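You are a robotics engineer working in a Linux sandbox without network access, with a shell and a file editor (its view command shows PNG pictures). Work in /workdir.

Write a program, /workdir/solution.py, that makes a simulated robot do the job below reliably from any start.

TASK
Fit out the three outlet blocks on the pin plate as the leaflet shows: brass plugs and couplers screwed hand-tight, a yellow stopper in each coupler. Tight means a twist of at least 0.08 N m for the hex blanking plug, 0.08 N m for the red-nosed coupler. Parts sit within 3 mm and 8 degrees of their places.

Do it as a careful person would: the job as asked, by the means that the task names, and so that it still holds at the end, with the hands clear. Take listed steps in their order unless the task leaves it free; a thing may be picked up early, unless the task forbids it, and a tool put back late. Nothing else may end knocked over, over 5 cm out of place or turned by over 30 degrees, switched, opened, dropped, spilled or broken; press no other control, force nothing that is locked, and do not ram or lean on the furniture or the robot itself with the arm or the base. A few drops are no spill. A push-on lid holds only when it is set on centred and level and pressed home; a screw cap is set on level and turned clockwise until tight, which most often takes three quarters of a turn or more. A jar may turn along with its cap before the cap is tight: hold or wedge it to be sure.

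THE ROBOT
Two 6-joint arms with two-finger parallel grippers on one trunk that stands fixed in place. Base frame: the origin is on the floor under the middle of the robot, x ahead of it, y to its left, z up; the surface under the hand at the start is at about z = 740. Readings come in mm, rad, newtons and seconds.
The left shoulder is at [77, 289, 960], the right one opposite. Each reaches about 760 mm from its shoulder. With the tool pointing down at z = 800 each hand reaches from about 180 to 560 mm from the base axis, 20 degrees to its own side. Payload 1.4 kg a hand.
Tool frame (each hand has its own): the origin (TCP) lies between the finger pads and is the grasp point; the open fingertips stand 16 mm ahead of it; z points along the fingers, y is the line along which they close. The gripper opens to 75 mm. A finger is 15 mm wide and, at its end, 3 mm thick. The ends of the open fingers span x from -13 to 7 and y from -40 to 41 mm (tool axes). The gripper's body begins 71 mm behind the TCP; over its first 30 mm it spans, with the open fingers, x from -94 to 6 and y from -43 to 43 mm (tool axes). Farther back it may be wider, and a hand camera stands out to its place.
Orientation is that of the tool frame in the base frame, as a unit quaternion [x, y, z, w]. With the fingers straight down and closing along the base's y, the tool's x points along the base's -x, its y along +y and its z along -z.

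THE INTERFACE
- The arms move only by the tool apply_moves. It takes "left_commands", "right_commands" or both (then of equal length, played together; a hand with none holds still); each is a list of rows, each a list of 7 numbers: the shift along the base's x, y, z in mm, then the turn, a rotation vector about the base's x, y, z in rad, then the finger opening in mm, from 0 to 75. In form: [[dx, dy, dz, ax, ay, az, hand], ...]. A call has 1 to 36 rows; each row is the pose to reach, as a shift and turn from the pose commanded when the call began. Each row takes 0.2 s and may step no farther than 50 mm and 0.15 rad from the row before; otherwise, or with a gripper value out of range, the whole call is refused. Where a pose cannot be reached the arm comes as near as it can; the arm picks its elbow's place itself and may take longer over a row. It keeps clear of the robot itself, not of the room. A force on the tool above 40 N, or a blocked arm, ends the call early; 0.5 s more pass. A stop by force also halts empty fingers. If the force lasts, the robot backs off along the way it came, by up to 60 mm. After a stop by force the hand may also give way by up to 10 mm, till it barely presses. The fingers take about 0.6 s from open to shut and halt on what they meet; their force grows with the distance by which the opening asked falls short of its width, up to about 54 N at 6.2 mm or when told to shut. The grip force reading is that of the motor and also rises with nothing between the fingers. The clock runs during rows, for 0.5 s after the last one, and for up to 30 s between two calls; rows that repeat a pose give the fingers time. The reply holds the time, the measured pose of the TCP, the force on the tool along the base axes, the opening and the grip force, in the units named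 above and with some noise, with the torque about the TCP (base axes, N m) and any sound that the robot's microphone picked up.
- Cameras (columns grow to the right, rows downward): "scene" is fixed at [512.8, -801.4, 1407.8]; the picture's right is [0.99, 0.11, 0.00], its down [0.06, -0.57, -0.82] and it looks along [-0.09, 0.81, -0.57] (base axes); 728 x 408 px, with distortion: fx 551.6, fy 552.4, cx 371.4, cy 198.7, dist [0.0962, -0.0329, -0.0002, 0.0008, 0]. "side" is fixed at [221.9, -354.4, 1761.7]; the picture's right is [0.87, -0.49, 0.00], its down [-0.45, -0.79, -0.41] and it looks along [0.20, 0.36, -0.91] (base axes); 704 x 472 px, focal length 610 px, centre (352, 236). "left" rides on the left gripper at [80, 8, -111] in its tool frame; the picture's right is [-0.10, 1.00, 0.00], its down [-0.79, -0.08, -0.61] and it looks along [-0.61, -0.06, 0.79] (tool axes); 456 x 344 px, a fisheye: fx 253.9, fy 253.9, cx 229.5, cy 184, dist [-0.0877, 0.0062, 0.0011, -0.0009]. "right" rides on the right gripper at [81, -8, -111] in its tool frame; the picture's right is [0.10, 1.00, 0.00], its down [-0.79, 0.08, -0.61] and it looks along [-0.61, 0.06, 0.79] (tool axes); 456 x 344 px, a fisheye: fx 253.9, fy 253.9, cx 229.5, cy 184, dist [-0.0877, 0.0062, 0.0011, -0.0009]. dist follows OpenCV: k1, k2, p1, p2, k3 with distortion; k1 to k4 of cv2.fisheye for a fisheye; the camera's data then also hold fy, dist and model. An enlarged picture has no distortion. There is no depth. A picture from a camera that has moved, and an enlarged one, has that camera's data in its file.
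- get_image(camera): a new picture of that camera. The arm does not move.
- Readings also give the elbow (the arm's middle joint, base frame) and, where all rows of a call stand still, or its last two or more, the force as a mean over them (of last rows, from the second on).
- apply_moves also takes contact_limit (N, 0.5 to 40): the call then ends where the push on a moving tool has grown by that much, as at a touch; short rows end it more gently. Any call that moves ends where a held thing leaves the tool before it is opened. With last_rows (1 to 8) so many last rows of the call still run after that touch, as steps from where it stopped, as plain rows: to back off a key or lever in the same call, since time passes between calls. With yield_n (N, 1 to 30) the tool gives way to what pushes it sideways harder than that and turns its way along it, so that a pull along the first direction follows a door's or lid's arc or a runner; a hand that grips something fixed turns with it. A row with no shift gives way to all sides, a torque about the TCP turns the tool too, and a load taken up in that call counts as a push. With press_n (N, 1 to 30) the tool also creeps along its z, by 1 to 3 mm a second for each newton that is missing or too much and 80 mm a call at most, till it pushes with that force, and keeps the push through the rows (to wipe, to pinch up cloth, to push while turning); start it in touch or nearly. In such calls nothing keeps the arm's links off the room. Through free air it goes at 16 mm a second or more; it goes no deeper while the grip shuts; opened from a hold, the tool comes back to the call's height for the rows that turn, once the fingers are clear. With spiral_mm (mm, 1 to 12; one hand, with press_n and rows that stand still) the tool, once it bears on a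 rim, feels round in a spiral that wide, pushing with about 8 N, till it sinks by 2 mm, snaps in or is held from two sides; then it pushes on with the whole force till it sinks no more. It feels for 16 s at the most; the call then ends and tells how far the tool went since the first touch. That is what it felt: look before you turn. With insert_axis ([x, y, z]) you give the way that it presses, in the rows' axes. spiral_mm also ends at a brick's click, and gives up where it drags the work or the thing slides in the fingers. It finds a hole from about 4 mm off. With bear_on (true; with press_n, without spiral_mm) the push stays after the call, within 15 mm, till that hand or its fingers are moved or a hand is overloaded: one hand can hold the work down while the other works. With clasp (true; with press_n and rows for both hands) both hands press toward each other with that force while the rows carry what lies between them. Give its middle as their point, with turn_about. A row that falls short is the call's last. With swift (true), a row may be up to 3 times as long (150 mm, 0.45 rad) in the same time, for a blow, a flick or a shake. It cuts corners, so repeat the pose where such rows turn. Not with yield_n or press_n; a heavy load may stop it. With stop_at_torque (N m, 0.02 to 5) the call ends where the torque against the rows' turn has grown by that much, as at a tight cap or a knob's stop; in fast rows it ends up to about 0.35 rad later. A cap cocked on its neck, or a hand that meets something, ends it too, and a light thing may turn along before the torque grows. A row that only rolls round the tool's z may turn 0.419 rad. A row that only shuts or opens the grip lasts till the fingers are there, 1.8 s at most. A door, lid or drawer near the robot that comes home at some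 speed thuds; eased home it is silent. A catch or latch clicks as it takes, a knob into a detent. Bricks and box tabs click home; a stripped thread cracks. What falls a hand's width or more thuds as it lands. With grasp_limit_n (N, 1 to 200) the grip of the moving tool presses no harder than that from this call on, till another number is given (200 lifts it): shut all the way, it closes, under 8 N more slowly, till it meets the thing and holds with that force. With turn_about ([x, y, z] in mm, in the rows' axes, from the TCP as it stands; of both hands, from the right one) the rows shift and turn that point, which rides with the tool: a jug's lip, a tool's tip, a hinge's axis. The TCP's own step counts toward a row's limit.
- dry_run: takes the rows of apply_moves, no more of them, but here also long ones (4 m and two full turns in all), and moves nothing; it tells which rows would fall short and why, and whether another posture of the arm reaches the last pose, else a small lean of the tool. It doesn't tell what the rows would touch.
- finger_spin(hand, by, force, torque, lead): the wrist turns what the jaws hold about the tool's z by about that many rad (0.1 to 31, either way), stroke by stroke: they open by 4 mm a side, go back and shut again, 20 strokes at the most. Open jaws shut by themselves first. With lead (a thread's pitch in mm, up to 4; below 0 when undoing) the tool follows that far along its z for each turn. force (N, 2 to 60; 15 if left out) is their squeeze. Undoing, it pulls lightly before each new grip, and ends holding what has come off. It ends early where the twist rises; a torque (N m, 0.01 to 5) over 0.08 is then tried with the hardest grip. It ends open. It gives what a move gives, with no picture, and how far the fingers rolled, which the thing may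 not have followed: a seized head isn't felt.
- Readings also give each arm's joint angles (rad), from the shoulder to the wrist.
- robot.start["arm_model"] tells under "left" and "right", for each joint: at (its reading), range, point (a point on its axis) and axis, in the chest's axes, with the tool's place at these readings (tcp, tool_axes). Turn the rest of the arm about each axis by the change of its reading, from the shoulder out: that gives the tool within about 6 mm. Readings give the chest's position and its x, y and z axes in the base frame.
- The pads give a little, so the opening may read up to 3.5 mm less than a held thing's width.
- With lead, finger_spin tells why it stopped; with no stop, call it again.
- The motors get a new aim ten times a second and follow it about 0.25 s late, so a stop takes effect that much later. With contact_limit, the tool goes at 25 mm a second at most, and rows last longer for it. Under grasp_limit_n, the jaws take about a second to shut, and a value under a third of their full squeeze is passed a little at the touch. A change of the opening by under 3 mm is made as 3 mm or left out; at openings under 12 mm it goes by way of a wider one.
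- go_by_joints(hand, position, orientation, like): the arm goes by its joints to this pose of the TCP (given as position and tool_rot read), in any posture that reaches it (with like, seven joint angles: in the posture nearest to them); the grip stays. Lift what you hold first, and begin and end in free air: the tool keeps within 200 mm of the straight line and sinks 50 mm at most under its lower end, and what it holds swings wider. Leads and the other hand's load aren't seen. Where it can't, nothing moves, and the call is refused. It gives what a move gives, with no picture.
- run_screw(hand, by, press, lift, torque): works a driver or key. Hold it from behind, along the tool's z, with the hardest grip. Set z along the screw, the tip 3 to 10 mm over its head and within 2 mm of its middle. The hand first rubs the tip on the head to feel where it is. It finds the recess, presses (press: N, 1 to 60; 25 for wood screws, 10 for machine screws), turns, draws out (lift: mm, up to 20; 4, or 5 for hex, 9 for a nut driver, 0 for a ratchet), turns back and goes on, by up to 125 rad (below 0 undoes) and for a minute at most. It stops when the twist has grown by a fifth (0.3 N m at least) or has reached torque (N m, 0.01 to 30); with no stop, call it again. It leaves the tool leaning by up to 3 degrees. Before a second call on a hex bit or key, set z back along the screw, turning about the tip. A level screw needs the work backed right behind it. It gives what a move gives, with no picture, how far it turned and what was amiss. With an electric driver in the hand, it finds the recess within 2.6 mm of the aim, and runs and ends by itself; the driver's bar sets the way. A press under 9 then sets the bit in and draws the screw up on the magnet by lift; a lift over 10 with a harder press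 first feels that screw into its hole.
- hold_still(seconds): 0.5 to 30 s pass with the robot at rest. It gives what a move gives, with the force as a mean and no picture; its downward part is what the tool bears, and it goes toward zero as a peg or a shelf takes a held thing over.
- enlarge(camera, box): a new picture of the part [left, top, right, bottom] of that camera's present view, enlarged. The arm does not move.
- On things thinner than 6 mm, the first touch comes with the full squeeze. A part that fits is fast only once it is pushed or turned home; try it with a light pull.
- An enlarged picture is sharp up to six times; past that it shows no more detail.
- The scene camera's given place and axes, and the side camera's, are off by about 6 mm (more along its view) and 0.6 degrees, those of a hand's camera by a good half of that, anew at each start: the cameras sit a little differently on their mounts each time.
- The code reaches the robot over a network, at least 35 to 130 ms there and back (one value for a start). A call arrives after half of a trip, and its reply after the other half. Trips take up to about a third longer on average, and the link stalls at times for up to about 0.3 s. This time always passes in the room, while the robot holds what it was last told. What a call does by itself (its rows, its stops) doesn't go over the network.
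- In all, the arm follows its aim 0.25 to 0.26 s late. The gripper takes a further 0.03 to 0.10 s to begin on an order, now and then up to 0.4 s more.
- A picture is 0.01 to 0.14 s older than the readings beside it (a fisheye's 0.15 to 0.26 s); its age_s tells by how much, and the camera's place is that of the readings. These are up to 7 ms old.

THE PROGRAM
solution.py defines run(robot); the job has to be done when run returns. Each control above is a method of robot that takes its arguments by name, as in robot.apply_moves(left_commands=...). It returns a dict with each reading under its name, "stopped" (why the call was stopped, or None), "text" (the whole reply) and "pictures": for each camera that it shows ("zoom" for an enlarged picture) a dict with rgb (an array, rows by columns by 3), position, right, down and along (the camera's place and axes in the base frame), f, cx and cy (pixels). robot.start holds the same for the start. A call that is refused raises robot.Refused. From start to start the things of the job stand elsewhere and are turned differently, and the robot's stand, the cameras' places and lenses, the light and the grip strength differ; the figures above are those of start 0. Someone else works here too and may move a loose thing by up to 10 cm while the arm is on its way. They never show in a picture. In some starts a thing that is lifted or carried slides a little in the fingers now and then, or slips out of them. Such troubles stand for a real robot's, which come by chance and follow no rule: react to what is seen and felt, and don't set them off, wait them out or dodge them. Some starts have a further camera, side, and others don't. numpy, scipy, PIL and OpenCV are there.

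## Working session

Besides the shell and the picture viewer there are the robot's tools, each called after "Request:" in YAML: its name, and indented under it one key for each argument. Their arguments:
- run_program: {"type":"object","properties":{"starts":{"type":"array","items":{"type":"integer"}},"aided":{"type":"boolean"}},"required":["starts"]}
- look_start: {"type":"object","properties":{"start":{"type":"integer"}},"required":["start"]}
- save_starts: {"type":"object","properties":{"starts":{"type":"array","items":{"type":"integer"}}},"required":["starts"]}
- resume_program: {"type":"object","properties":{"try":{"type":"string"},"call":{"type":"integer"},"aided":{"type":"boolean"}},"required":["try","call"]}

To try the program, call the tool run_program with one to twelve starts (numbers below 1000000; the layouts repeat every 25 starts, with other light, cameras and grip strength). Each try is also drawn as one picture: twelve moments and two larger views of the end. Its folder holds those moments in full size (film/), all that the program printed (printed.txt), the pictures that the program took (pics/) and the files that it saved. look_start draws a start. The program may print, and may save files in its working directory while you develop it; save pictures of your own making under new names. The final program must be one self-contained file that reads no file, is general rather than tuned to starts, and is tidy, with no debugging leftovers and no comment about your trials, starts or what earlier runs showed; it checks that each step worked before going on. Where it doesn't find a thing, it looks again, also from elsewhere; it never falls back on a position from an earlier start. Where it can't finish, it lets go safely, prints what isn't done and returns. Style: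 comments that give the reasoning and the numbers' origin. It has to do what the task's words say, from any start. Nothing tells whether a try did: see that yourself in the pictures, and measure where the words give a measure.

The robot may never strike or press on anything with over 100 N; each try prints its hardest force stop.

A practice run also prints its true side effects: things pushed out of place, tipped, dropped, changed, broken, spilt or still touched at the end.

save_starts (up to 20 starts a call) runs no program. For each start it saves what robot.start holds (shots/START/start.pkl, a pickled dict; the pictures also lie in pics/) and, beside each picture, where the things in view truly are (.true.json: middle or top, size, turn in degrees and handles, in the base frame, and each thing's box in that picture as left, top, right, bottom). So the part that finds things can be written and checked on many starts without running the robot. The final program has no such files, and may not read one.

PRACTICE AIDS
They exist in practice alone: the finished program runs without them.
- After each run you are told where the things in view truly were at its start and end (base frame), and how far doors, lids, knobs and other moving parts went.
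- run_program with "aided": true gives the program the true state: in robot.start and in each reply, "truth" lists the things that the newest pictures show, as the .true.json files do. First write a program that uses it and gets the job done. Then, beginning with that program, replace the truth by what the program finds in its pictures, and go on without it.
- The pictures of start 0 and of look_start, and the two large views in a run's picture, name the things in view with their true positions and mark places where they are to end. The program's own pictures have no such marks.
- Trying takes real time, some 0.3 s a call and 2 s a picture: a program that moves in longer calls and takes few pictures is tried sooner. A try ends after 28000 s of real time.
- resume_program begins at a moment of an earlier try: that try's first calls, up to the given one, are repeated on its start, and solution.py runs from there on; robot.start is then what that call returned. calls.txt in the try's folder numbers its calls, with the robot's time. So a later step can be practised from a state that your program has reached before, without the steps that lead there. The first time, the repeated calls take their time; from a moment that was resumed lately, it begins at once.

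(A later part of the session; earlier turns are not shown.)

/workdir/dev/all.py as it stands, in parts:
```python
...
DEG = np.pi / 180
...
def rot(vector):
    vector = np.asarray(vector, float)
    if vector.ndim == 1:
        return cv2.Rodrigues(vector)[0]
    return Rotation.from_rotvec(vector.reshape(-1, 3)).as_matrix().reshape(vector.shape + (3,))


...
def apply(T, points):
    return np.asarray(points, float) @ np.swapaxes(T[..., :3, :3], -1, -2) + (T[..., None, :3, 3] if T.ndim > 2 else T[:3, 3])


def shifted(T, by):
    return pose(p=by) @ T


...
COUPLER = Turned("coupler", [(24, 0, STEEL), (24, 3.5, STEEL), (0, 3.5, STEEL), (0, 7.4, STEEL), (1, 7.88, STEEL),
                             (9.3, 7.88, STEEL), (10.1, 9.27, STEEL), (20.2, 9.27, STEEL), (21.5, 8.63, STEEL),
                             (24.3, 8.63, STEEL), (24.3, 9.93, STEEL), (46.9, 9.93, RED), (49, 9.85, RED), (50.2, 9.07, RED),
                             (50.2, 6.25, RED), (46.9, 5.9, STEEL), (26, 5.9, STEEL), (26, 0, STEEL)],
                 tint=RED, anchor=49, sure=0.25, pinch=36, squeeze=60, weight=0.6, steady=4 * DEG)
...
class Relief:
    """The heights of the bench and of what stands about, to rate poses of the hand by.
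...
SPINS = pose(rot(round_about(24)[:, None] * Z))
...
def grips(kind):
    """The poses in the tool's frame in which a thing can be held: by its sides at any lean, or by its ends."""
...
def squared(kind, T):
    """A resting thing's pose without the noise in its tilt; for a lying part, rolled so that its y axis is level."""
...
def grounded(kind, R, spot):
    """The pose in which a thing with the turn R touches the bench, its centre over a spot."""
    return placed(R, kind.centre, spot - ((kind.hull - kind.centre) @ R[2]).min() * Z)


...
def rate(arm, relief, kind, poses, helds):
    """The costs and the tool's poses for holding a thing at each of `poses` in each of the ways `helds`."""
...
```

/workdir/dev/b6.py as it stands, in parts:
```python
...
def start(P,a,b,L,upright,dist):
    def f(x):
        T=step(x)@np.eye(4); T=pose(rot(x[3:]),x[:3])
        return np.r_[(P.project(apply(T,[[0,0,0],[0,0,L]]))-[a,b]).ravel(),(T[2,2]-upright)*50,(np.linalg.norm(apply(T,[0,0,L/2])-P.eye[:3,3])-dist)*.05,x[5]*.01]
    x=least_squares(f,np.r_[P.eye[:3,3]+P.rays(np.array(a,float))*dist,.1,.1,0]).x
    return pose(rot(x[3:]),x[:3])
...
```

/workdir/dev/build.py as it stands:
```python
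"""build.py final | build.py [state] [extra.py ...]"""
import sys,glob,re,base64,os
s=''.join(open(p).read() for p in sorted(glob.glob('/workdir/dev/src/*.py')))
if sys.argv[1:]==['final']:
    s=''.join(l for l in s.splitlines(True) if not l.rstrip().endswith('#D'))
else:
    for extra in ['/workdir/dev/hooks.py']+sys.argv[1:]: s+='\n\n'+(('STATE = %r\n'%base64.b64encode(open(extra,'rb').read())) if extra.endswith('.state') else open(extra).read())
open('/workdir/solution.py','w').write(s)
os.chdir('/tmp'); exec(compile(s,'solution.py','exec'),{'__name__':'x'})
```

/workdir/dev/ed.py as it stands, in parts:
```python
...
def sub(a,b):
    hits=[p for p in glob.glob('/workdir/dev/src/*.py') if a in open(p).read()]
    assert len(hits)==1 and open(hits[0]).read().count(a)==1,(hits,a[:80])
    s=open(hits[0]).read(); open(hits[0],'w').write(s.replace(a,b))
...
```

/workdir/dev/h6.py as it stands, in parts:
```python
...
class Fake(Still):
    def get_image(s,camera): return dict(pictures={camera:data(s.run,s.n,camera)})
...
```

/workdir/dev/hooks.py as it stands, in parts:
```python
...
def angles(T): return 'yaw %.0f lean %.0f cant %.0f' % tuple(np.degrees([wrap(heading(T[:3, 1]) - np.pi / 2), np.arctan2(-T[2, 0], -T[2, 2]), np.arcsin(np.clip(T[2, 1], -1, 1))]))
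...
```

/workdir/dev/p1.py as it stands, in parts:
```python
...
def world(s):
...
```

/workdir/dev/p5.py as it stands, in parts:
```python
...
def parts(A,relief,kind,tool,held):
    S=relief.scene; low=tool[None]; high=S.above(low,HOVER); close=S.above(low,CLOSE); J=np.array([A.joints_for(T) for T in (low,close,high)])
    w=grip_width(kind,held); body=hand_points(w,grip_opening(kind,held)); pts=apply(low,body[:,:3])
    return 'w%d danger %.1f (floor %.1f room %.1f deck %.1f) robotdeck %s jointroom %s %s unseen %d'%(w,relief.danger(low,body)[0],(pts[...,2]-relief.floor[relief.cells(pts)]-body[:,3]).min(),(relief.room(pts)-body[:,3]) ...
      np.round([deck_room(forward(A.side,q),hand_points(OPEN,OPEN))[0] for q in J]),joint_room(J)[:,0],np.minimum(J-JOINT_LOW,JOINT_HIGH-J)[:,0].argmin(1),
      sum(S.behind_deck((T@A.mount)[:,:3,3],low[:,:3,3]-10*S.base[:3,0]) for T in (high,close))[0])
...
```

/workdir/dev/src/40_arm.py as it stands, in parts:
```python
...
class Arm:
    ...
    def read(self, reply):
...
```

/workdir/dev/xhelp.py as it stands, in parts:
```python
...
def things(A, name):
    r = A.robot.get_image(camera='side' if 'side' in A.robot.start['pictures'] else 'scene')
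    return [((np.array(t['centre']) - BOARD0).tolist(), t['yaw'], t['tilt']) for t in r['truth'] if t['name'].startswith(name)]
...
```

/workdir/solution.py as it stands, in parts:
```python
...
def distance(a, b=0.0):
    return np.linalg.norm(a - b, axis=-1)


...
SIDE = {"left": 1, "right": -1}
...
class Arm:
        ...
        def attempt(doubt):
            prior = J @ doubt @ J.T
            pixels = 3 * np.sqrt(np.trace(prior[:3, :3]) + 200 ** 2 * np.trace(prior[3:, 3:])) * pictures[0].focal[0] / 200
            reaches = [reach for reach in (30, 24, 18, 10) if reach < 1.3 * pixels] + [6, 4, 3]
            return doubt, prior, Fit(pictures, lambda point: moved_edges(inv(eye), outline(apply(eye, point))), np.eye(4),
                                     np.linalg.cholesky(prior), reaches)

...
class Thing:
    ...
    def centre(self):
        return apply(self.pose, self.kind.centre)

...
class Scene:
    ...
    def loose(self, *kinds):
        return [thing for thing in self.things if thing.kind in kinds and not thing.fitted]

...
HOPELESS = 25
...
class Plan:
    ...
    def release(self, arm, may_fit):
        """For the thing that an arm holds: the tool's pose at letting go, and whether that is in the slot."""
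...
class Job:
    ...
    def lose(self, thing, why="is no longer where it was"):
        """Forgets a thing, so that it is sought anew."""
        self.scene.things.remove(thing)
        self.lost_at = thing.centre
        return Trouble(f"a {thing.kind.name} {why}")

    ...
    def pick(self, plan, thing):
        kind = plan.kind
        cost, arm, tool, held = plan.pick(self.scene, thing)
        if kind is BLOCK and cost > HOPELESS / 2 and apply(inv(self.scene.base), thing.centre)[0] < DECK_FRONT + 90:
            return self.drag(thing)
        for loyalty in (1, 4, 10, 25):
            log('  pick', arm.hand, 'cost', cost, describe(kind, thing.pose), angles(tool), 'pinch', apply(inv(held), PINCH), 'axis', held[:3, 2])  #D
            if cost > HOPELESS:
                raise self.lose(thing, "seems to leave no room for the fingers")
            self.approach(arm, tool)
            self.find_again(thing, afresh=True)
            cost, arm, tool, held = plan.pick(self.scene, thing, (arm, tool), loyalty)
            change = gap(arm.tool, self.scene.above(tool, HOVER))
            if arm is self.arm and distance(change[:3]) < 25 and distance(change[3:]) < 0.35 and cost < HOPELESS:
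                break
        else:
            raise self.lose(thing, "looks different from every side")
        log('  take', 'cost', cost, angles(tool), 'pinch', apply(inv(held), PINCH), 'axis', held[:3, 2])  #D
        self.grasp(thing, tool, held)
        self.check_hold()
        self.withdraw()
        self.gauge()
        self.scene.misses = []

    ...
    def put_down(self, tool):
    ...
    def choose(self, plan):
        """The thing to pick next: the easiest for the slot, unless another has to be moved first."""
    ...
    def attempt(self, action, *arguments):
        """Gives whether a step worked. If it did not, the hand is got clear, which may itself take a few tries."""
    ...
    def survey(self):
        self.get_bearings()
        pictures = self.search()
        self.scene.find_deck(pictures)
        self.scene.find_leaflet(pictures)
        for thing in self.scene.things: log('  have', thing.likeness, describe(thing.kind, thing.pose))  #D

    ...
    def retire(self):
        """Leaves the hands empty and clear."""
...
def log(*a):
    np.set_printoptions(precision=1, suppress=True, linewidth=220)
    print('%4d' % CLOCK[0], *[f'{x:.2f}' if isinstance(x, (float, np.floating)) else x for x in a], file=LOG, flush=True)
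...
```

```bash
cd /workdir; cat dev/src/45_scene.py; python3 dev/p5.py one
```

```text
# ---------------------------------------------------------------- the scene and its dangers

# The robot's deck juts out over the table's edge: its front, underside and top in the base frame, and its colour.
DECK_FRONT, DECK_LOW, DECK_TOP, DECK = 162.5, 795.0, 852.0, shade([35, 33, 32])
# The leaflet on its easel: half its width, its height, and how far it leans back for each mm of that.
LEAFLET_HALF, LEAFLET_HEIGHT, LEAFLET_SLANT = 210.0, 265.0, np.tan(35 * DEG)
WORK_AREA = (-215, 215, -420, 420)  # the board and a hand's width round it


class Thing:
    def __init__(self, kind, T, likeness, fitted=False):
        self.kind, self.pose, self.likeness = kind, T, likeness
        self.fitted, self.home = fitted, False  # whether it has been put into a slot, and seen to sit right down in it
        self.may_stay = False  # whether it is known to lie well till its turn comes

    @property
    def centre(self):
        return apply(self.pose, self.kind.centre)

    @property
    def precarious(self):
        return self.kind is COUPLER and 0.15 < abs(self.pose[2, 2]) < 0.8

    def outline(self, eye):
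        return moved_edges(self.pose, self.kind.outline(apply(inv(self.pose), eye)))

    def covers(self, eye, points, margin):
        """Whether the lines of sight to points run through the box round it."""
        eye, points = apply(inv(self.pose), eye), apply(inv(self.pose), points)
        box = np.array([self.kind.hull.min(0) - margin, self.kind.hull.max(0) + margin])
        crossings = (box - eye) / (points - eye + 1e-9)[..., None, :]
        return np.maximum(crossings.min(-2).max(-1), 0) < np.minimum(crossings.max(-2).min(-1), 1)

    def overlaps(self, other):
        cores = apply(self.pose, self.kind.core)[:, None], apply(other.pose, other.kind.core)
        return distance(*cores).min() < 0.75 * (self.kind.radius + other.kind.radius)


class Scene:
    def __init__(self):
        self.things = []
        self.misses = []  # the tool's poses at picks that have failed since the last good one
        self.base = np.eye(4)  # the robot's base in the board's frame
        # Till it is seen, the leaflet is taken to stand all along the far side of the work area.
        self.leaflet, self.leaflet_half = pose(p=(WORK_AREA[1] - 15, 0, TABLE_TOP)), np.inf

    def add(self, thing):
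        """Of two things in one place, the likelier one is kept."""
        rivals = [other for other in self.things if other.overlaps(thing)]
        if all(not other.fitted and other.likeness < thing.likeness for other in rivals) or thing.fitted:
            self.things = [other for other in self.things if other.fitted or other not in rivals] + [thing]

    def loose(self, *kinds):
        return [thing for thing in self.things if thing.kind in kinds and not thing.fitted]

    def supposing(self, gone=(), added=()):
        scene = copy.copy(self)
        scene.things = [thing for thing in self.things if thing not in gone] + list(added)
        return scene

    def surplus(self, kind):
        return sum(thing.kind is kind for thing in self.things) - len(SEATS)

    def missing(self):
        return [kind for kind in KINDS if self.surplus(kind) < 0]

    def weed(self):
        """A thing too many that seems to lie on the plate is its stripe or a pin."""
        for thing in sorted(self.loose(*KINDS), key=lambda thing: thing.likeness):
            if within(thing.centre, PLATE, -10) and self.surplus(thing.kind) > 0:
                self.things.remove(thing)

    def landmarks(self, eye, stack=()):
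        """The edges that tell an arm its place: those of a stack of things, else of the bench and the seated blocks."""
        parts = []
        for owner in stack or [None, *(thing for thing in self.things if thing.home and thing.kind is BLOCK)]:
            rows = owner.outline(eye) if owner else bench_edges(eye)
            for thing in self.things:
                if thing is not owner:
                    rows = rows[~thing.covers(eye, rows[:, :3], 2.5)]
            parts.append(rows[~self.behind_deck(eye, rows[:, :3])])
        return np.concatenate(parts)

    def hidden(self, thing, eye):
        """The share of a thing that the deck and other things hide."""
        points = apply(thing.pose, thing.kind.hull)
        covered = [other.covers(eye, points, 0) for other in self.things if other is not thing]
        return np.any([self.behind_deck(eye, points), *covered], 0).mean()

    def behind_deck(self, eyes, points):
        a, b = (np.asarray(p) @ self.base[:3, :3] - self.base[:3, 3] @ self.base[:3, :3] for p in (eyes, points))
        share = np.clip((a[..., 2] - DECK_TOP) / np.maximum(a[..., 2] - b[..., 2], 1), 0, 1)
        return a[..., 0] + share * (b[..., 0] - a[..., 0]) < DECK_FRONT + 4

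    def above(self, tools, height):
        """Tool poses drawn back from the bench. They keep to the pads' plane, and veer from the deck where it is near."""
        nearness = ramp(apply(inv(self.base), tools[..., :3, 3])[..., :1], DECK_FRONT + 80, DECK_FRONT + 40)
        way, closing = height * Z + 0.8 * nearness * max(height - 12, 0) * self.base[:3, 0], tools[..., :3, 1]
        return shifted(tools, way - closing * (way * closing).sum(-1, keepdims=True))

    def find_deck(self, pictures):
        """Corrects the base's place, which the arms give to a centimetre or so, by the deck's lower edge."""
        edge = line_edges([DECK_FRONT, -340, DECK_LOW], [DECK_FRONT, 340, DECK_LOW], X, 8, GREEN - DECK)
        pictures = [picture for picture in pictures if apply(inv(self.base), picture.eye[:3, 3])[0] > DECK_FRONT + 60]
        if pictures:
            fit = Fit(pictures, lambda _: edge, self.base, np.diag([10, 0, 0, 0, 0, DEG])[:, ::5], (30, 18, 10, 5, 3), noise=1)
            log('  deck', fit.count, fit.share, 'moved', gap(self.base, fit.pose)[0], 'base', fit.pose[:3, 3], 'yaw', np.degrees(heading(fit.pose[:3, 0])))  #D
            if fit.count > 20:
                self.base = fit.pose

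    def find_leaflet(self, pictures):
        """Finds the leaflet's lower edge: paper above it, wood before it."""
        x, y, yaw = lattice(np.arange(170, 330, 4), np.arange(-200, 201, 20), np.arange(-15, 16, 1.5) * DEG).T
        feet = pose(rot(yaw[:, None] * Z), np.c_[x, y, TABLE_TOP + 0 * x])
        edge = np.linspace(-LEAFLET_HALF, LEAFLET_HALF, 21)[:, None] * Y
        scores = np.zeros(len(feet))
        for picture in pictures:
            paper = ramp(picture.shades[..., 0] - picture.shades[..., 2], 0.6, 0.4)
            above, before = (picture.project(apply(feet, edge + offset)) for offset in ([4, 0, 6], [-7, 0, 0]))
            scores += ((sample(paper, above) - sample(paper, before) - 0.3) * picture.sees(above) * picture.sees(before)).sum(1)
        log('  leaflet', scores.max(), feet[scores.argmax()][:3, 3], np.degrees(yaw[scores.argmax()]))  #D
        if scores.max() > 8:
            self.leaflet, self.leaflet_half = feet[scores.argmax()], LEAFLET_HALF + 20


def hand_points(shut, wide):
    """Points on the hand, as its fingers move between two openings, each with the room that it needs.

    The fingertips are placed by sight and may come near; farther back, errors grow.
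    """
    points = []
    for z in (16, 8, 0, -10, -21, -33, -44, -54):
        x0, x1, thick = (np.interp(-z, -FINGER[:, 0], FINGER[:, i]) for i in (1, 2, 3))
        section = np.r_[lattice(np.linspace(x0, x1, int((x1 - x0) / 15) + 2), [wide / 2 + thick], [z]),
                        lattice([x0, x1], [shut / 2], [z])]
        points += [np.c_[section * [1, side, 1], np.full(len(section), (16 - z) / 15)] for side in (-1, 1)]
    half = max(45, wide / 2 + 22)
    points += [lattice(np.linspace(-95, 7, 8), [-half, half], [-71, -101], [6]),
               lattice([-95, 7], np.linspace(-half, half, 7)[1:-1], [-71, -101], [6])]
    points += [lattice([x], [-22, 0, 22], [z], [6]) for x, z in ((102, -123), (89.5, -107), (72, -121), (85, -138))]  # camera
    points += [lattice([25, 42, 58], [-10, 10], [-115], [6]), lattice([-44], [0], [-130, -166, -240], [45])]  # bracket, wrist
    return np.concatenate(points)


def deck_room(tools, body):
    """For each tool pose in the base frame: the room that the points of `body` have to spare from the deck."""
    x, z = (tools[:, ::2, :] @ np.c_[body[:, :3], np.ones(len(body))].T).transpose(1, 0, 2)
    return (np.maximum(x - DECK_FRONT, np.maximum(z - DECK_TOP, DECK_LOW - z)) - body[:, 3]).min(1)


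class Relief:
    """The heights of the bench and of what stands about, to rate poses of the hand by.

    Things `underfoot` count as bench, which the fingertips may all but touch.
    """

    CELL, CORNER, SHAPE = 2, np.array([-280, -560]), (380, 560)
    REACHES = np.array([0, 2, 4, 8, 12, 16, 24, 34, 50, 70, 96], np.float32)
    PLACES = np.concatenate([np.indices(SHAPE).transpose(1, 2, 0) * CELL + CORNER, np.zeros(SHAPE + (1,))], -1)
    GROUND = ground(PLACES).astype(np.float32)

    def __init__(self, scene, underfoot=()):
        self.scene = scene
        x, y, _ = apply(inv(scene.leaflet), self.PLACES).transpose(2, 0, 1)
        heights = (TABLE_TOP + np.minimum(x / LEAFLET_SLANT, LEAFLET_HEIGHT)) * (x > 0) * (np.abs(y) < scene.leaflet_half)
        # Nothing is sought beyond the work area, so things of a hand's height are taken to stand there.
        heights = np.maximum(heights, (TABLE_TOP + 120) * (np.abs(self.PLACES[..., 1]) > WORK_AREA[3] + 60)).astype(np.float32)
        floor = self.GROUND.copy()
        for thing in scene.things:
            hull, target = apply(thing.pose, thing.kind.hull), floor if thing in underfoot else heights
            outline = cv2.convexHull(np.c_[self.cells(hull)[::-1]].astype(np.int32))
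            np.maximum(target, cv2.fillConvexPoly(np.zeros_like(target), outline, hull[:, 2].max()), out=target)
        self.floor = np.max([self.spread(floor, reach) - 2 * reach for reach in (0, 2, 4)], 0)  # steps get a steep skirt
        levels = [heights]
        for growth in np.diff(self.REACHES):
            levels.append(self.spread(levels[-1], growth))
        self.levels = np.stack(levels, -1)

    def spread(self, heights, reach):
        return cv2.dilate(heights, cv2.getStructuringElement(cv2.MORPH_ELLIPSE, (2 * int(reach / self.CELL) + 1,) * 2))

    def cells(self, points):
        return tuple(np.clip((points[..., i] - self.CORNER[i]) / self.CELL + 0.5, 0, self.SHAPE[i] - 1).astype(int)
                     for i in (0, 1))

    def room(self, points):
        """How far points are from what stands about, sideways or upwards."""
        return np.minimum(points[..., 2:].astype(np.float32) - self.levels[self.cells(points)], self.REACHES).max(-1)

    def danger(self, tools, body):
        """For each tool pose: about 1 where the points of `body` have little room to spare, and 20 where they strike."""
        dangers = np.zeros(len(tools))
        for first in range(0, len(tools), 1000):
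            points = apply(tools[first:first + 1000], body[:, :3])
            floor = (points[..., 2] - self.floor[self.cells(points)] - body[:, 3]).min(1)
            deck = deck_room(inv(self.scene.base) @ tools[first:first + 1000], body)
            room = np.minimum((self.room(points) - body[:, 3]).min(1), deck)
            dangers[first:first + 1000] = 1.5 * np.exp(np.minimum(-floor / 1.5, 20)) + 12 * np.exp(-room / 3)
        return dangers
coupler 162
   left 205327.0 yaw -90 lean 40 cant -30 w19 danger 4724.2 (floor -7.9 room 51.0 deck -17.7) robotdeck [-29. -21.   2.] jointroom [0.88 0.87 0.84] [4 4 4] unseen 0
   left 205327.0 yaw -90 lean 40 cant -30 w19 danger 4724.2 (floor -7.9 room 51.0 deck -17.7) robotdeck [-29. -21.   2.] jointroom [0.89 0.87 0.81] [4 4 2] unseen 0
   left 205327.0 yaw -90 lean 40 cant -30 w19 danger 4724.2 (floor -7.9 room 51.0 deck -17.7) robotdeck [-29. -21.   2.] jointroom [0.89 0.88 0.73] [4 2 2] unseen 0
   right 4.1 yaw 0 lean -25 cant -0 w50 danger 0.8 (floor 2.6 room 51.0 deck 9.1) robotdeck [ 9.  8. 38.] jointroom [0.62 0.67 0.54] [2 2 3] unseen 1
   right 11.0 yaw 0 lean -20 cant -0 w50 danger 2.2 (floor 3.2 room 51.0 deck 5.4) robotdeck [ 5.  7. 38.] jointroom [0.55 0.6  0.61] [2 2 3] unseen 2
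   right 21.4 yaw 0 lean -15 cant -0 w50 danger 7.3 (floor 3.5 room 51.0 deck 1.5) robotdeck [ 2.  7. 39.] jointroom [0.47 0.53 0.67] [2 2 3] unseen 2
coupler 162
   left 150100.5 yaw -90 lean 25 cant -30 w19 danger 1366.8 (floor -7.3 room 51.0 deck -13.8) robotdeck [-28. -18.   3.] jointroom [0.49 0.4  0.06] [2 2 2] unseen 0
   left 205327.0 yaw -90 lean 40 cant -30 w19 danger 4724.2 (floor -7.9 room 51.0 deck -17.7) robotdeck [-29. -21.   2.] jointroom [0.89 0.87 0.84] [4 4 2] unseen 0
   left 277577.2 yaw -90 lean 30 cant -30 w19 danger 2070.6 (floor -7.5 room 51.0 deck -15.1) robotdeck [-30. -19.   3.] jointroom [0.7  0.64 0.42] [2 2 2] unseen 0
   right 4.1 yaw 0 lean -25 cant 0 w50 danger 0.8 (floor 2.6 room 51.0 deck 9.1) robotdeck [ 9.  8. 38.] jointroom [0.62 0.67 0.54] [2 2 3] unseen 1
   right 11.0 yaw 0 lean -20 cant 0 w50 danger 2.2 (floor 3.2 room 51.0 deck 5.4) robotdeck [ 5.  7. 38.] jointroom [0.55 0.6  0.61] [2 2 3] unseen 2
   right 21.4 yaw 0 lean -15 cant 0 w50 danger 7.3 (floor 3.5 room 51.0 deck 1.5) robotdeck [ 2.  7. 39.] jointroom [0.47 0.53 0.67] [2 2 3] unseen 2
coupler 175
   left 7021.4 yaw -90 lean 30 cant -30 w19 danger 1861.4 (floor -10.7 room 51.0 deck -2.7) robotdeck [-18.  -7.  16.] jointroom [0.69 0.62 0.39] [2 2 2] unseen 0
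   left 7022.1 yaw -90 lean 30 cant -30 w19 danger 1861.4 (floor -10.7 room 51.0 deck -2.7) robotdeck [-18.  -7.  16.] jointroom [0.6  0.52 0.27] [2 2 2] unseen 0
   left 7023.8 yaw -90 lean 30 cant -30 w19 danger 1861.4 (floor -10.7 room 51.0 deck -2.7) robotdeck [-18.  -7.  16.] jointroom [0.5  0.42 0.1 ] [2 2 2] unseen 0
   right 3.1 yaw 0 lean -15 cant -0 w50 danger 0.6 (floor 2.1 room 51.0 deck 12.2) robotdeck [12. 17. 52.] jointroom [0.52 0.58 0.66] [2 2 3] unseen 1
   right 3.9 yaw 0 lean -20 cant -0 w50 danger 1.5 (floor 0.1 room 51.0 deck 15.1) robotdeck [15. 17. 51.] jointroom [0.6  0.65 0.59] [2 2 3] unseen 1
   right 7.8 yaw 0 lean -10 cant -0 w50 danger 0.5 (floor 4.0 room 51.0 deck 10.0) robotdeck [10. 17. 52.] jointroom [0.44 0.51 0.71] [2 2 2] unseen 2
stopper 162
   left 642.3 yaw 30 lean -35 cant 0 w18 danger 315.0 (floor -7.9 room 51.0 deck -2.9) robotdeck [-10.  -9.   7.] jointroom [0.39 0.41 0.34] [5 5 2] unseen 1
   left 1221.4 yaw 30 lean -30 cant 0 w18 danger 80.2 (floor 2.3 room 51.0 deck -5.7) robotdeck [-14. -10.   7.] jointroom [0.37 0.39 0.33] [5 5 2] unseen 1
   left 4356.5 yaw 30 lean -25 cant 0 w18 danger 162.4 (floor 8.4 room 51.0 deck -7.8) robotdeck [-18. -13.   7.] jointroom [0.35 0.36 0.31] [5 5 2] unseen 2
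   right 3.9 yaw 0 lean -30 cant 0 w18 danger 1.3 (floor 2.3 room 51.0 deck 7.6) robotdeck [ 8.  8. 38.] jointroom [0.7  0.7  0.45] [2 3 3] unseen 1
   right 6.3 yaw 0 lean -25 cant 0 w18 danger 2.4 (floor 8.9 room 51.0 deck 4.8) robotdeck [ 5.  8. 38.] jointroom [0.62 0.68 0.52] [2 2 3] unseen 1
   right 12.5 yaw 0 lean -20 cant 0 w18 danger 3.2 (floor 9.6 room 51.0 deck 4.0) robotdeck [ 4.  7. 38.] jointroom [0.55 0.61 0.58] [2 2 3] unseen 2
stopper 150
   left 7959.9 yaw 30 lean -35 cant 0 w18 danger 972.2 (floor -7.9 room 51.0 deck -12.1) robotdeck [-19. -18.  -5.] jointroom [0.36 0.38 0.43] [5 5 2] unseen 2
   left 32655.9 yaw 30 lean -30 cant 0 w18 danger 2411.8 (floor 2.3 room 51.0 deck -15.9) robotdeck [-23. -20.  -5.] jointroom [0.34 0.36 0.41] [5 5 3] unseen 2
   left 120456.3 yaw 30 lean -25 cant 0 w18 danger 5388.9 (floor 9.2 room 51.0 deck -18.3) robotdeck [-28. -23.  -5.] jointroom [0.32 0.34 0.38] [5 5 3] unseen 2
   right 27.3 yaw 0 lean -30 cant 0 w18 danger 9.6 (floor 2.3 room 51.0 deck 0.8) robotdeck [ 1.  0. 26.] jointroom [0.65 0.7  0.47] [2 2 3] unseen 2
   right 68.8 yaw 0 lean -25 cant 0 w18 danger 31.4 (floor 9.2 room 51.0 deck -2.9) robotdeck [-3. -1. 26.] jointroom [0.57 0.63 0.53] [2 2 3] unseen 2
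   right 225.4 yaw 0 lean -20 cant 0 w18 danger 109.7 (floor 9.6 room 51.0 deck -6.6) robotdeck [-7. -3. 26.] jointroom [0.5  0.56 0.59] [2 2 3] unseen 2
```

```bash
cd /workdir; cat > dev/p6.py <<'EOF'
import sys
sys.argv=['x','none']
src=open('/workdir/dev/p5.py').read().split("if sys.argv[1]=='one'")[0]; exec(src)
S,arms=world(19); S.things=[]; relief=Relief(S); print(S.base[:3,3])
for x,dz,yaw in ((160,-1,1),(160,0,0),(162,-1,1),(157,0,0),(165,0,10),(165,0,20),(170,0,30),(170,0,-30),(175,0,45)):
    kind=COUPLER
    T=squared(kind,shifted(grounded(kind,rot(yaw*DEG*Z)@rot(np.pi/2*X),np.array([x-345,-266,740.])),dz*Z)); G=grips(kind); print(kind.name,x,dz,yaw,apply(T,kind.centre))
    for A in arms[1:]:
        c,tools=rate(A,relief,kind,T@SPINS,G)
        for i in np.argsort(c.ravel())[:3]:
            a,b=np.unravel_index(i,c.shape); print('  ',A.hand,'%.1f'%c[a,b],angles(tools[a,b]),parts(A,relief,kind,tools[a,b],G[b]))
EOF
python3 dev/p6.py; cat dev/src/40_arm.py
```

```text
[-345.  -35.   -0.]
coupler 160 -1 1 [-185.   -266.    748.93]
   right 5.9 yaw 1 lean -25 cant -0 w50 danger 2.0 (floor 1.6 room 51.0 deck 6.3) robotdeck [ 6.  7. 35.] jointroom [0.62 0.67 0.55] [2 2 3] unseen 1
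   right 17.7 yaw 1 lean -20 cant -0 w50 danger 5.6 (floor 2.2 room 51.0 deck 2.5) robotdeck [ 2.  7. 36.] jointroom [0.54 0.59 0.61] [2 2 3] unseen 2
   right 44.4 yaw 1 lean -30 cant -0 w50 danger 41.0 (floor -4.9 room 51.0 deck 9.9) robotdeck [10.  7. 35.] jointroom [0.7  0.73 0.48] [2 3 3] unseen 1
coupler 160 0 0 [-185.   -266.    749.93]
   right 5.2 yaw 0 lean -25 cant -0 w50 danger 1.4 (floor 2.6 room 51.0 deck 7.1) robotdeck [ 7.  6. 36.] jointroom [0.62 0.66 0.54] [2 2 3] unseen 1
   right 14.9 yaw 0 lean -20 cant -0 w50 danger 4.1 (floor 3.2 room 51.0 deck 3.4) robotdeck [ 3.  7. 36.] jointroom [0.54 0.59 0.61] [2 2 3] unseen 2
   right 24.8 yaw 0 lean -30 cant -0 w50 danger 21.1 (floor -3.9 room 51.0 deck 10.8) robotdeck [11.  7. 36.] jointroom [0.69 0.73 0.48] [2 3 3] unseen 1
coupler 162 -1 1 [-183.   -266.    748.93]
   right 4.7 yaw 1 lean -25 cant -0 w50 danger 1.3 (floor 1.6 room 51.0 deck 8.3) robotdeck [ 8.  7. 37.] jointroom [0.63 0.68 0.54] [2 2 3] unseen 1
   right 12.6 yaw 1 lean -20 cant -0 w50 danger 3.0 (floor 2.2 room 51.0 deck 4.5) robotdeck [ 4.  8. 38.] jointroom [0.55 0.6  0.61] [2 2 3] unseen 2
   right 26.4 yaw 1 lean -15 cant -0 w50 danger 9.8 (floor 2.5 room 51.0 deck 0.7) robotdeck [ 1.  7. 38.] jointroom [0.47 0.53 0.67] [2 2 3] unseen 2
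coupler 157 0 0 [-188.   -266.    749.93]
   right 13.2 yaw 0 lean -25 cant -0 w50 danger 3.3 (floor 2.9 room 51.0 deck 4.1) robotdeck [ 4.  6. 33.] jointroom [0.6  0.65 0.55] [2 2 3] unseen 2
   right 25.6 yaw 0 lean -30 cant -0 w50 danger 21.7 (floor -3.9 room 51.0 deck 7.8) robotdeck [ 8.  6. 33.] jointroom [0.68 0.72 0.48] [2 2 3] unseen 1
   right 28.3 yaw 0 lean -20 cant -0 w50 danger 10.8 (floor 3.2 room 51.0 deck 0.4) robotdeck [ 0.  4. 33.] jointroom [0.53 0.58 0.61] [2 2 3] unseen 2
coupler 165 0 10 [-180.   -266.    749.93]
   right 11.3 yaw 10 lean -25 cant -0 w50 danger 4.2 (floor 2.1 room 51.0 deck 3.4) robotdeck [ 3.  6. 33.] jointroom [0.66 0.71 0.52] [2 2 3] unseen 1
   right 25.8 yaw 10 lean -30 cant -0 w50 danger 22.0 (floor -3.9 room 51.0 deck 7.0) robotdeck [ 6.  6. 33.] jointroom [0.74 0.69 0.45] [2 3 3] unseen 1
   right 32.0 yaw 10 lean -20 cant -0 w50 danger 13.5 (floor 3.2 room 51.0 deck -0.3) robotdeck [-1.  4. 33.] jointroom [0.58 0.64 0.59] [2 2 3] unseen 1
coupler 165 0 20 [-180.   -266.    749.93]
   right 48.2 yaw 20 lean -30 cant -0 w50 danger 31.5 (floor -4.0 room 51.0 deck 0.5) robotdeck [-0. -1. 22.] jointroom [0.76 0.68 0.44] [2 3 3] unseen 1
   right 93.7 yaw 20 lean -25 cant -0 w50 danger 40.2 (floor -1.9 room 51.0 deck -3.2) robotdeck [-4. -2. 22.] jointroom [0.68 0.73 0.51] [2 2 3] unseen 1
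   right 375.6 yaw 20 lean -20 cant -0 w50 danger 149.9 (floor 0.1 room 51.0 deck -7.5) robotdeck [-9. -4. 22.] jointroom [0.6  0.65 0.58] [2 2 3] unseen 2
coupler 170 0 30 [-175.   -266.    749.93]
   right 255.4 yaw 30 lean -30 cant -0 w50 danger 175.3 (floor -6.7 room 51.0 deck -4.0) robotdeck [-6. -3. 15.] jointroom [0.78 0.66 0.44] [3 3 3] unseen 0
   right 518.7 yaw 30 lean -25 cant -0 w50 danger 225.4 (floor -5.5 room 51.0 deck -7.9) robotdeck [-10.  -5.  15.] jointroom [0.7  0.74 0.51] [2 3 3] unseen 1
   right 1192.7 yaw 120 lean 45 cant 30 w19 danger 436.6 (floor -8.5 room 44.0 deck -0.9) robotdeck [-12.  -9.  20.] jointroom [0.07 0.07 0.06] [5 5 5] unseen 0
coupler 170 0 -30 [-175.   -266.    749.93]
   right 256.8 yaw -30 lean -30 cant -0 w50 danger 175.3 (floor -6.7 room 51.0 deck -4.0) robotdeck [-6. -3. 15.] jointroom [0.6  0.64 0.56] [2 2 3] unseen 1
   right 518.7 yaw -30 lean -25 cant -0 w50 danger 225.4 (floor -5.5 room 51.0 deck -7.9) robotdeck [-10.  -5.  15.] jointroom [0.53 0.57 0.61] [2 2 3] unseen 1
   right 1513.3 yaw -30 lean -20 cant -0 w50 danger 658.2 (floor -4.4 room 51.0 deck -11.9) robotdeck [-13.  -7.  15.] jointroom [0.47 0.51 0.67] [2 2 3] unseen 1
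coupler 175 0 45 [-170.   -266.    749.93]
   right 889.0 yaw -45 lean -35 cant 15 w19 danger 134.2 (floor -6.5 room 19.2 deck -1.1) robotdeck [-11. -12.  -1.] jointroom [0.55 0.57 0.67] [2 2 2] unseen 1
   right 992.7 yaw -45 lean -35 cant -0 w19 danger 908.5 (floor -9.6 room 25.3 deck 6.4) robotdeck [-6. -3.  8.] jointroom [0.63 0.66 0.56] [2 2 3] unseen 0
   right 1038.0 yaw -45 lean -30 cant -0 w19 danger 793.6 (floor -9.4 room 40.3 deck 3.8) robotdeck [-9. -5.  8.] jointroom [0.57 0.59 0.61] [2 2 3] unseen 0


# ---------------------------------------------------------------- an arm

OPEN, EMPTY = 75.0, 5.0  # the fingers' openings: the widest, and one at which they hold nothing
PINCH = np.array([0.0, 0, 11])  # things are gripped 5 mm from the fingertips, as most of them lie low
# A finger's sections from tip to root: z, x from, x to, thickness (tool axes).
FINGER = np.array([[16, -6, 6.3, 3], [-10, -30, 6.3, 7], [-33, -51, 6.3, 15], [-44, -66, 6.3, 19], [-54, -95, 6.3, 22],
                   [-71, -95, 6.3, 22]])
BODY = lattice([-94, 7], [-45, 45], [-60, -101])


def finger_points(opening, side, grow=0.0):
    return np.array([[x, side * (opening / 2 + y), z + grow] for z, x0, x1, thick in FINGER
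                     for x in (x0 - grow, x1 + grow) for y in (-grow, thick + grow)])


def fingertip_edges(opening):
    """The fingertips' outline as the hand camera sees it: the pad's slant and end, the tip and the back."""
    rows = []
    for side in (-1, 1):
        corners = np.array([[-21, 0, -1.6], [-6, 0, 14.4], [5.8, 0, 14.4], [5.8, 1.2, 14.4], [6.2, 1.6, 14.9],
                            [6.2, 2.7, 14.9], [6.3, 3.25, 12.4], [6.3, 6.6, -7.6]])
        corners = (corners + opening / 2 * Y) * [1, side, 1]
        for i, outwards, spacing in ((0, -side * Y, 1.5), (1, -side * Y, 1), (2, Z + X, 0.25), (4, Z + X, 0.25),
                                     (6, side * Y, 1.2)):
            rows.append(line_edges(corners[i], corners[i + 1], outwards, spacing))
    return np.concatenate(rows)


def with_midpoints(points):
    """A convex body's corners and points between them, since a fisheye bends its edges."""
    return ((points[:, None] + points[None]) / 2).reshape(-1, 3)


class Arm:
    """Moves one arm in the board's frame.

    The readings are the motors'. A Kalman filter, fed by the hand camera's pictures of the bench, keeps what
    separates them from the real pose: an offset per joint, the place of the arm's foot, and a rest that belongs to
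    the present posture and fades as the arm moves on.
    """

    DOUBT = np.r_[np.array([2, 3, 4, 4, 3, 3]) * DEG, 30, 30, 20, 0.7 * DEG, 0.7 * DEG, 3 * DEG]
    REST = np.r_[1.0, 1.0, 0.7, 0.25 * DEG, 0.25 * DEG, 0.2 * DEG]
    UPSET = np.diag(np.r_[DOUBT / 4, REST] ** 2)  # in a posture unlike all earlier ones, it can be this much farther off
    FRICTION = np.array([0.15, 0.60, 0.35, 0.30, 0.30, 0.35]) * DEG  # it leaves each joint this far behind its aim
    STIFFNESS = np.array([80, 80, 80, 10, 10, 10])  # N m for each rad that a joint is short of its aim

    def __init__(self, robot, hand):
        self.robot, self.hand, self.side = robot, hand, SIDE[hand]
        self.q = None
        self.read(robot.start)
        self.lens = robot.start["pictures"][hand]
        axes = Rotation.from_matrix(np.c_[self.lens["right"], self.lens["down"], self.lens["along"]]).as_matrix()
        self.mount = inv(forward(self.side, self.q)) @ pose(axes, self.lens["position"])
        self.foot = np.eye(4)
        self.errors = np.zeros(18)
        self.doubt = np.diag(np.r_[self.DOUBT, self.REST] ** 2)
        self.aim, self.grip = self.q.copy(), OPEN
        self.way, self.sweeps = np.zeros(6), 1  # how each joint moved last; the long moves since the aim was lost
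        self.partner = None
        self.cargo, self.held = None, None  # the kind of thing in the fingers, and its pose in the tool's frame

    def call(self, control, **arguments):
        try:
            return getattr(self.robot, control)(**arguments)
        except self.robot.Refused as refusal:
            raise Trouble(f"the robot refused: {refusal}")

    # ---- where it is

    def read(self, reply):
        last = self.q
        turn = Rotation.from_quat(reply[self.hand + "_tool_rot"]).as_matrix()
        self.q = inverse(self.side, pose(turn, reply[self.hand + "_position"]))
        self.opening, self.twist = reply[self.hand + "_grip_width"], reply[self.hand + "_ft_torque"][2]
        self.reply = reply  #D
        if last is not None:
            kept = np.exp(-np.abs(self.q - last).sum() / 0.8 - 0.03)
            fade = np.r_[np.ones(12), np.full(6, kept)]
            self.errors *= fade
            self.doubt = self.doubt * np.outer(fade, fade) + np.diag(np.r_[np.zeros(12), (1 - kept ** 2) * self.REST ** 2])

    def shaken(self):
        """Contact takes up the play in the joints, by millimetres that no reading shows."""
        self.doubt[12:, 12:] += np.diag((2.5 * self.REST) ** 2)

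    def mounting(self, errors):
        pivot = pose(p=shoulder(self.side))
        return self.foot @ pivot @ step(errors[6:12]) @ inv(pivot)

    def tool_at(self, q, errors=None):
        errors = self.errors if errors is None else errors
        return self.mounting(errors) @ forward(self.side, q + errors[:6]) @ step(errors[12:])

    @property
    def tool(self):
        return self.tool_at(self.q)

    def joints_for(self, T):
        return inverse(self.side, inv(self.mounting(self.errors)) @ T @ inv(step(self.errors[12:]))) - self.errors[:6]

    # ---- looking

    def picture(self):
        return Picture(self.call("get_image", camera=self.hand)["pictures"][self.hand], self.tool @ self.mount)

    def enlarged(self, point, radius):
        """An enlarged picture of a ball round a point."""
        wide = Picture(self.lens, self.tool @ self.mount)
        centre = wide.project(point)
        if not wide.sees(centre):
            raise Trouble("a place to be looked at is out of view")
        half = max(radius * wide.scale(point), 38)  # a smaller box would be enlarged beyond sharpness
        box = np.r_[np.maximum(centre - half, 0), np.minimum(centre + half, wide.size)].round().astype(int).tolist()
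        return Picture(self.call("enlarge", camera=self.hand, box=box)["pictures"]["zoom"], wide.eye)

    def masked(self, picture):
        for body in (BODY, finger_points(self.opening, 1, 2), finger_points(self.opening, -1, 2)):
            picture.hide(apply(inv(self.mount), with_midpoints(body)))
        return picture

    def locate(self, pictures, outline=bench_edges):
        """Corrects the tool's pose, and the pictures' with it, by known edges in them."""
        eye = self.tool @ self.mount
        J = slopes(lambda errors: gap(eye, self.tool_at(self.q, errors) @ self.mount), self.errors, np.full(18, 1e-4))[1]
        # The bench is fitted in the expected camera's frame, so its motion there is the camera's, reversed.
        for picture in pictures:
            picture.eye = np.eye(4)
            if self.cargo:
                picture.hide(apply(inv(self.mount) @ self.held, grown(self.cargo, 1.5)))

        def attempt(doubt):
            prior = J @ doubt @ J.T
            pixels = 3 * np.sqrt(np.trace(prior[:3, :3]) + 200 ** 2 * np.trace(prior[3:, 3:])) * pictures[0].focal[0] / 200
            reaches = [reach for reach in (30, 24, 18, 10) if reach < 1.3 * pixels] + [6, 4, 3]
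            return doubt, prior, Fit(pictures, lambda point: moved_edges(inv(eye), outline(apply(eye, point))), np.eye(4),
                                     np.linalg.cholesky(prior), reaches)

        doubt, prior, fit = attempt(self.doubt)
        if fit.share < 0.6:
            bolder = attempt(self.doubt + self.UPSET)
            if bolder[2].count > 1.2 * fit.count:
                log('      bolder', fit.count, fit.share)  #D
                doubt, prior, fit = bolder
        good = fit.share > 0.4 and fit.count * fit.share > 16
        before = self.tool  #D
        if good:
            gain = doubt @ J.T @ np.linalg.inv(prior)
            self.errors = self.errors + gain @ gap(fit.pose, np.eye(4))
            self.doubt = doubt - gain @ (prior - fit.spread) @ gain.T + np.diag(np.r_[np.zeros(12), self.REST / 6] ** 2)
        for picture in pictures:
            picture.eye = self.tool @ self.mount
        log('      locate', self.hand, good, fit.count, fit.share, 'surprise', fit.surprise, 'moved', apply(self.tool, PINCH) - apply(before, PINCH))  #D
        keep('locate', self, pictures[0], ok=good)  #D
        return good

    def correct(self, seen, known):
        """Corrects the tool's pose by a single point that is seen off its known place."""
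        own = apply(inv(self.tool), seen)
        J = slopes(lambda errors: apply(self.tool_at(self.q, errors), own), self.errors, np.full(18, 1e-4))[1]
        doubt = self.doubt + self.UPSET
        change = doubt @ J.T @ np.linalg.solve(J @ doubt @ J.T, known - seen)
        self.errors, self.doubt = self.errors + change, self.doubt + np.outer(change, change)

    def find_fingers(self, pictures):
        """Corrects the camera's place on the hand by where the open fingertips show in enlarged pictures.

        An edge behind a finger can pass for the finger's own, so the pictures should have different backgrounds, and
        the fit begins from all over the range by which a camera can be off.
        """
        for picture in pictures:
            picture.eye = self.mount
        outline, offsets = fingertip_edges(self.opening), lattice([-4, 0, 4], [-4, 0, 4], [-8, 0, 8]) @ self.mount[:3, :3].T
        fit = max((Fit(pictures, lambda _: outline, pose(p=offset), 4 * np.eye(6)[:, :3], (14, 9, 5, 3, 3))
                   for offset in offsets), key=lambda fit: fit.count)
        log('  fingers', fit.count, fit.share, fit.pose[:3, 3])  #D
        if fit.share > 0.55:  # which takes both fingers
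            self.mount = inv(fit.pose) @ self.mount
        return fit.share > 0.55

    def find_board(self):
        picture = self.masked(self.picture())
        eyes = [inv(board) @ picture.eye for board in board_guesses(picture)]
        picture.eye = np.eye(4)
        # A camera that is 6 degrees off still looks at the board, so the doubt is a turn about it as well as a shift.
        fits = [(Fit([picture], lambda point: moved_edges(inv(eye), bench_edges(apply(eye, point))), np.eye(4),
                     np.diag(np.r_[20, 20, 20, np.full(3, 4 * DEG)]), (30, 24, 18, 12, 8, 5, 3, 3)), eye) for eye in eyes]
        log('  board', [(fit.count, round(fit.share, 2)) for fit, eye in fits])  #D
        fits = [(fit, eye) for fit, eye in fits if fit.count >= 120 and fit.share > 0.5]
        if not fits:
            return False
        fit, eye = max(fits, key=lambda pair: pair[0].count)
        # First the foot is set so that the tool is roughly right; the filter then shares out what is left.
        tool, read = eye @ inv(self.mount @ fit.pose), forward(self.side, self.q)
        turn = rot(heading((tool[:3, :3] @ read[:3, :3].T)[:, 0]) * Z)
        self.foot = pose(turn, (tool[:3, 3] - turn @ read[:3, 3]) * [1, 1, 0])
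        self.errors, self.doubt = np.zeros(18), np.diag(np.r_[self.DOUBT, self.REST] ** 2)
        for _ in range(4):
            now = self.tool
            J = slopes(lambda errors: gap(now, self.tool_at(self.q, errors)), self.errors, np.full(18, 1e-4))[1]
            gain = self.doubt @ J.T @ np.linalg.inv(J @ self.doubt @ J.T)
            self.errors = gain @ (gap(now, tool) + J @ self.errors)
        self.doubt = self.doubt - 0.995 * gain @ J @ self.doubt
        return self.locate([picture])

    # ---- moving

    def strain(self, q, force):
        """How far the aims must lead the joints for the held thing's underside, or the fingers, to exert a force."""
        point, weight = (self.held[:3, 3], self.cargo.weight) if self.cargo else (PINCH, 0)
        J = slopes(lambda q: apply(self.tool_at(q), point), q, np.full(6, 1e-4))[1]
        return J.T @ (force + weight * Z) / 1000 / self.STIFFNESS

    def send(self, aims, **options):
        """Plays joint aims as rows. Gives whether they ran to their end; a stop that was not asked for is trouble."""
        steps = [self.aim]
        for aim in np.clip(aims, JOINT_LOW - 0.04, JOINT_HIGH + 0.04):
            x = gap(forward(self.side, steps[-1]), forward(self.side, aim))
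            count = int(max(distance(x[:3]) / 46, distance(x[3:]) / 0.14)) + 1
            steps += list(np.linspace(steps[-1], aim, count + 1)[1:])
        for first in range(1, len(steps), 36):
            start = forward(self.side, self.aim)
            rows = [[*(T[:3, 3] - start[:3, 3]), *rotvec(T[:3, :3] @ start[:3, :3].T), self.grip]
                    for T in forward(self.side, np.array(steps[first:first + 36]))]
            reply = self.call("apply_moves", **{self.hand + "_commands": np.round(rows, 5).tolist()}, **options)
            self.read(reply)
            self.aim = steps[first:first + 36][-1]
            heard(self, reply)  #D
            if reply["stopped"] is not None or "out of reach" in reply["text"]:
                self.aim, self.sweeps = self.q.copy(), 1
                if reply["stopped"] is not None:  # the robot then aims both arms at where they are
                    self.partner.read(reply)
                    self.partner.aim = self.partner.q.copy()
                if "stop_at_torque" not in options or reply["stopped"] is None:
                    raise Trouble(f"the arm stopped: {reply['stopped'] or 'out of reach'}")
                return False
        return True

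    def follow(self, path, force=0 * Z, rest=2, **options):
        """Runs through joint angles, each joint led by what friction keeps it behind, and by its strain."""
        aims, last = [], self.q
        for q in path:
            self.way = np.where(np.abs(q - last) > 0.02 * DEG, np.sign(q - last), self.way)
            aims.append(q + self.way * self.FRICTION + self.strain(q, force))
            last = q
        return self.send(aims + aims[-1:] * rest, **options)

    def paced(self, path_at, speed):
        """Samples a path of joint angles over 0..1 into rows, easing in and out. Speed is in mm a row."""
        shares = np.linspace(0, 1, 25)
        poses = forward(self.side, np.array([path_at(share) for share in shares]))
        gaps = np.array([gap(a, b) for a, b in zip(poses, poses[1:])])
        lengths = np.r_[0, np.cumsum(np.maximum(distance(gaps[:, :3]), 330 * distance(gaps[:, 3:])) + 1e-6)]
        t = np.linspace(0, 1, int(np.ceil(1.3 * lengths[-1] / speed)) + 2)[1:]
        eased = t - 0.3 * np.sin(2 * np.pi * t) / (2 * np.pi)
        return [path_at(share) for share in np.interp(eased * lengths[-1], lengths, shares)]

    def sweep(self, path_at, speed=34):
        """A long move through free air. On average it falls short by as much as the robot's aim differs from ours."""
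        self.follow(self.paced(path_at, speed))
        self.sweeps = min(self.sweeps + 1, 6)
        log('      swept', self.hand, 'q', np.degrees(self.q).round(), 'short', np.degrees(path_at(1) - self.q), 't', self.reply['time_s'])  #D
        self.aim = self.aim - (path_at(1) - self.q) / self.sweeps

    def swing(self, q):
        start = self.q
        self.sweep(lambda share: start + share * (q - start))

    def line(self, *poses, speed=15):
        """Goes straight from pose to pose."""
        poses = (self.tool, *poses)

        def path_at(share):
            leg = min(int(share * (len(poses) - 1)), len(poses) - 2)
            return self.joints_for(blend(poses[leg], poses[leg + 1], share * (len(poses) - 1) - leg))
        self.follow(self.paced(path_at, speed))

    def bear(self, q, force):
        """Aims at joint angles such that the held thing's underside exerts a force there."""
        aim = q + self.strain(q, force)
        self.send([*np.linspace(self.aim, aim, 4)[1:], aim])

    def set_grip(self, opening, force=200):
        self.grip = opening
        self.send([self.aim] * 2, grasp_limit_n=force)
```

```bash
cd /workdir; cat dev/ed.py; python3 - <<'EOF'
exec(open('dev/ed.py').read())
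sub('''        for loyalty in (1, 4, 10, 25):
''','''        bearable = HOPELESS * min(1 + len(self.scene.misses) / 2, 3)  # in the end, brushing against something is risked
        for loyalty in (1, 4, 10, 25):
''')
sub('''            if cost > HOPELESS:
                raise self.lose(thing, "seems to leave no room''','''            if cost > bearable:
                raise self.lose(thing, "seems to leave no room''')
sub("distance(change[3:]) < 0.35 and cost < HOPELESS:","distance(change[3:]) < 0.35 and cost < bearable:")
EOF
cat > dev/s10.py <<'EOF'
STATE = None
def resume(robot):
    robot.r.start.update(pictures={h: robot.r.get_image(camera=h)['pictures'][h] for h in SIDE})
    job = Job(robot); job.survey()
    job.slot = job.slots[6]
    for other in sorted(job.scene.loose(COUPLER), key=lambda t: t.centre[0])[1:]: job.scene.things.remove(other)
    for t in job.scene.things: t.may_stay = True
    for _ in range(4):
        plan = functools.cache(job.plan); thing = job.choose(plan)
        if job.attempt(job.pick, plan(thing.kind), thing):
            job.put_down(plan(thing.kind).release(job.arm, False)[0])
            if thing.kind is COUPLER: break
    job.retire(); log('END')
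EOF
python3 dev/build.py dev/s10.py; grep -n bearable solution.py
```

```text
import glob
def sub(a,b):
    hits=[p for p in glob.glob('/workdir/dev/src/*.py') if a in open(p).read()]
    assert len(hits)==1 and open(hits[0]).read().count(a)==1,(hits,a[:80])
    s=open(hits[0]).read(); open(hits[0],'w').write(s.replace(a,b))
def between(start,end,b):
    """replaces from start up to (not including) end"""
    hits=[p for p in glob.glob('/workdir/dev/src/*.py') if start in open(p).read()]
    assert len(hits)==1 and open(hits[0]).read().count(start)==1,(hits,start[:80])
    s=open(hits[0]).read(); i=s.index(start); j=len(s) if end is None else s.index(end,i+len(start)); open(hits[0],'w').write(s[:i]+b+s[j:])
1794:        bearable = HOPELESS * min(1 + len(self.scene.misses) / 2, 3)  # in the end, brushing against something is risked
1797:            if cost > bearable:
1803:            if arm is self.arm and distance(change[:3]) < 25 and distance(change[3:]) < 0.35 and cost < bearable:
```

Request:
resume_program:
  try: "047_start1019"
  call: 123
  aided: true

```text
start 1019: the program ran to its end; ended at 228 s after 71 calls; force stops 0; side effects: none; picture: runs/050_start1019/film.png
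truly, at the start (base frame, mm): twin-port outlet block middle [418.0, 235.0, 765.0], turned 0.0 degrees; yellow dust stopper middle [211.0, -195.0, 761.0], turned 180.0 degrees; twin-port outlet block middle [418.0, 322.0, 765.0], turned 0.0 degrees; yellow dust stopper middle [209.0, -41.0, 761.0], turned -149.0 degrees; twin-port outlet block middle [216.0, 49.0, 765.0], turned -2.0 degrees; yellow dust stopper middle [260.0, -250.0, 761.0], turned -90.0 degrees; hex blanking plug middle [520.0, -32.0, 751.0], turned 52.0 degrees; red-nosed coupler middle [471.0, -76.0, 762.0], turned -62.0 degrees; hex blanking plug middle [525.0, -193.0, 751.0], turned -77.0 degrees; red-nosed coupler middle [476.0, -129.0, 761.0], turned 165.0 degrees; hex blanking plug middle [450.0, -305.0, 751.0], turned 147.0 degrees; red-nosed coupler middle [182.0, -261.0, 757.0], turned -53.0 degrees; pin plate middle [387.0, 35.0, 762.0], turned -90.0 degrees; outlet parts board middle [345.0, 35.0, 749.0], turned -90.0 degrees; outlet block leaflet middle [664.0, -9.0, 873.0], turned -94.0 degrees
truly, at the end (base frame, mm): twin-port outlet block middle [418.0, 235.0, 765.0], turned 0.0 degrees; yellow dust stopper middle [304.0, -155.0, 767.0], turned 117.0 degrees; twin-port outlet block middle [418.0, 322.0, 765.0], turned 0.0 degrees; yellow dust stopper middle [209.0, -41.0, 761.0], turned -149.0 degrees; twin-port outlet block middle [216.0, 49.0, 765.0], turned -2.0 degrees; yellow dust stopper middle [260.0, -250.0, 761.0], turned -90.0 degrees; hex blanking plug middle [520.0, -32.0, 751.0], turned 52.0 degrees; red-nosed coupler middle [471.0, -76.0, 762.0], turned -62.0 degrees; hex blanking plug middle [525.0, -193.0, 751.0], turned -77.0 degrees; red-nosed coupler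 middle [476.0, -129.0, 761.0], turned 165.0 degrees; hex blanking plug middle [450.0, -305.0, 751.0], turned 147.0 degrees; red-nosed coupler middle [162.0, -231.0, 749.0], turned 2.0 degrees; outlet parts board middle [345.0, 35.0, 749.0], turned -90.0 degrees; pin plate middle [387.0, 35.0, 762.0], turned -90.0 degrees
With the coupler of the left outlet: a coupler seems to leave no room for the fingers.
crash
```

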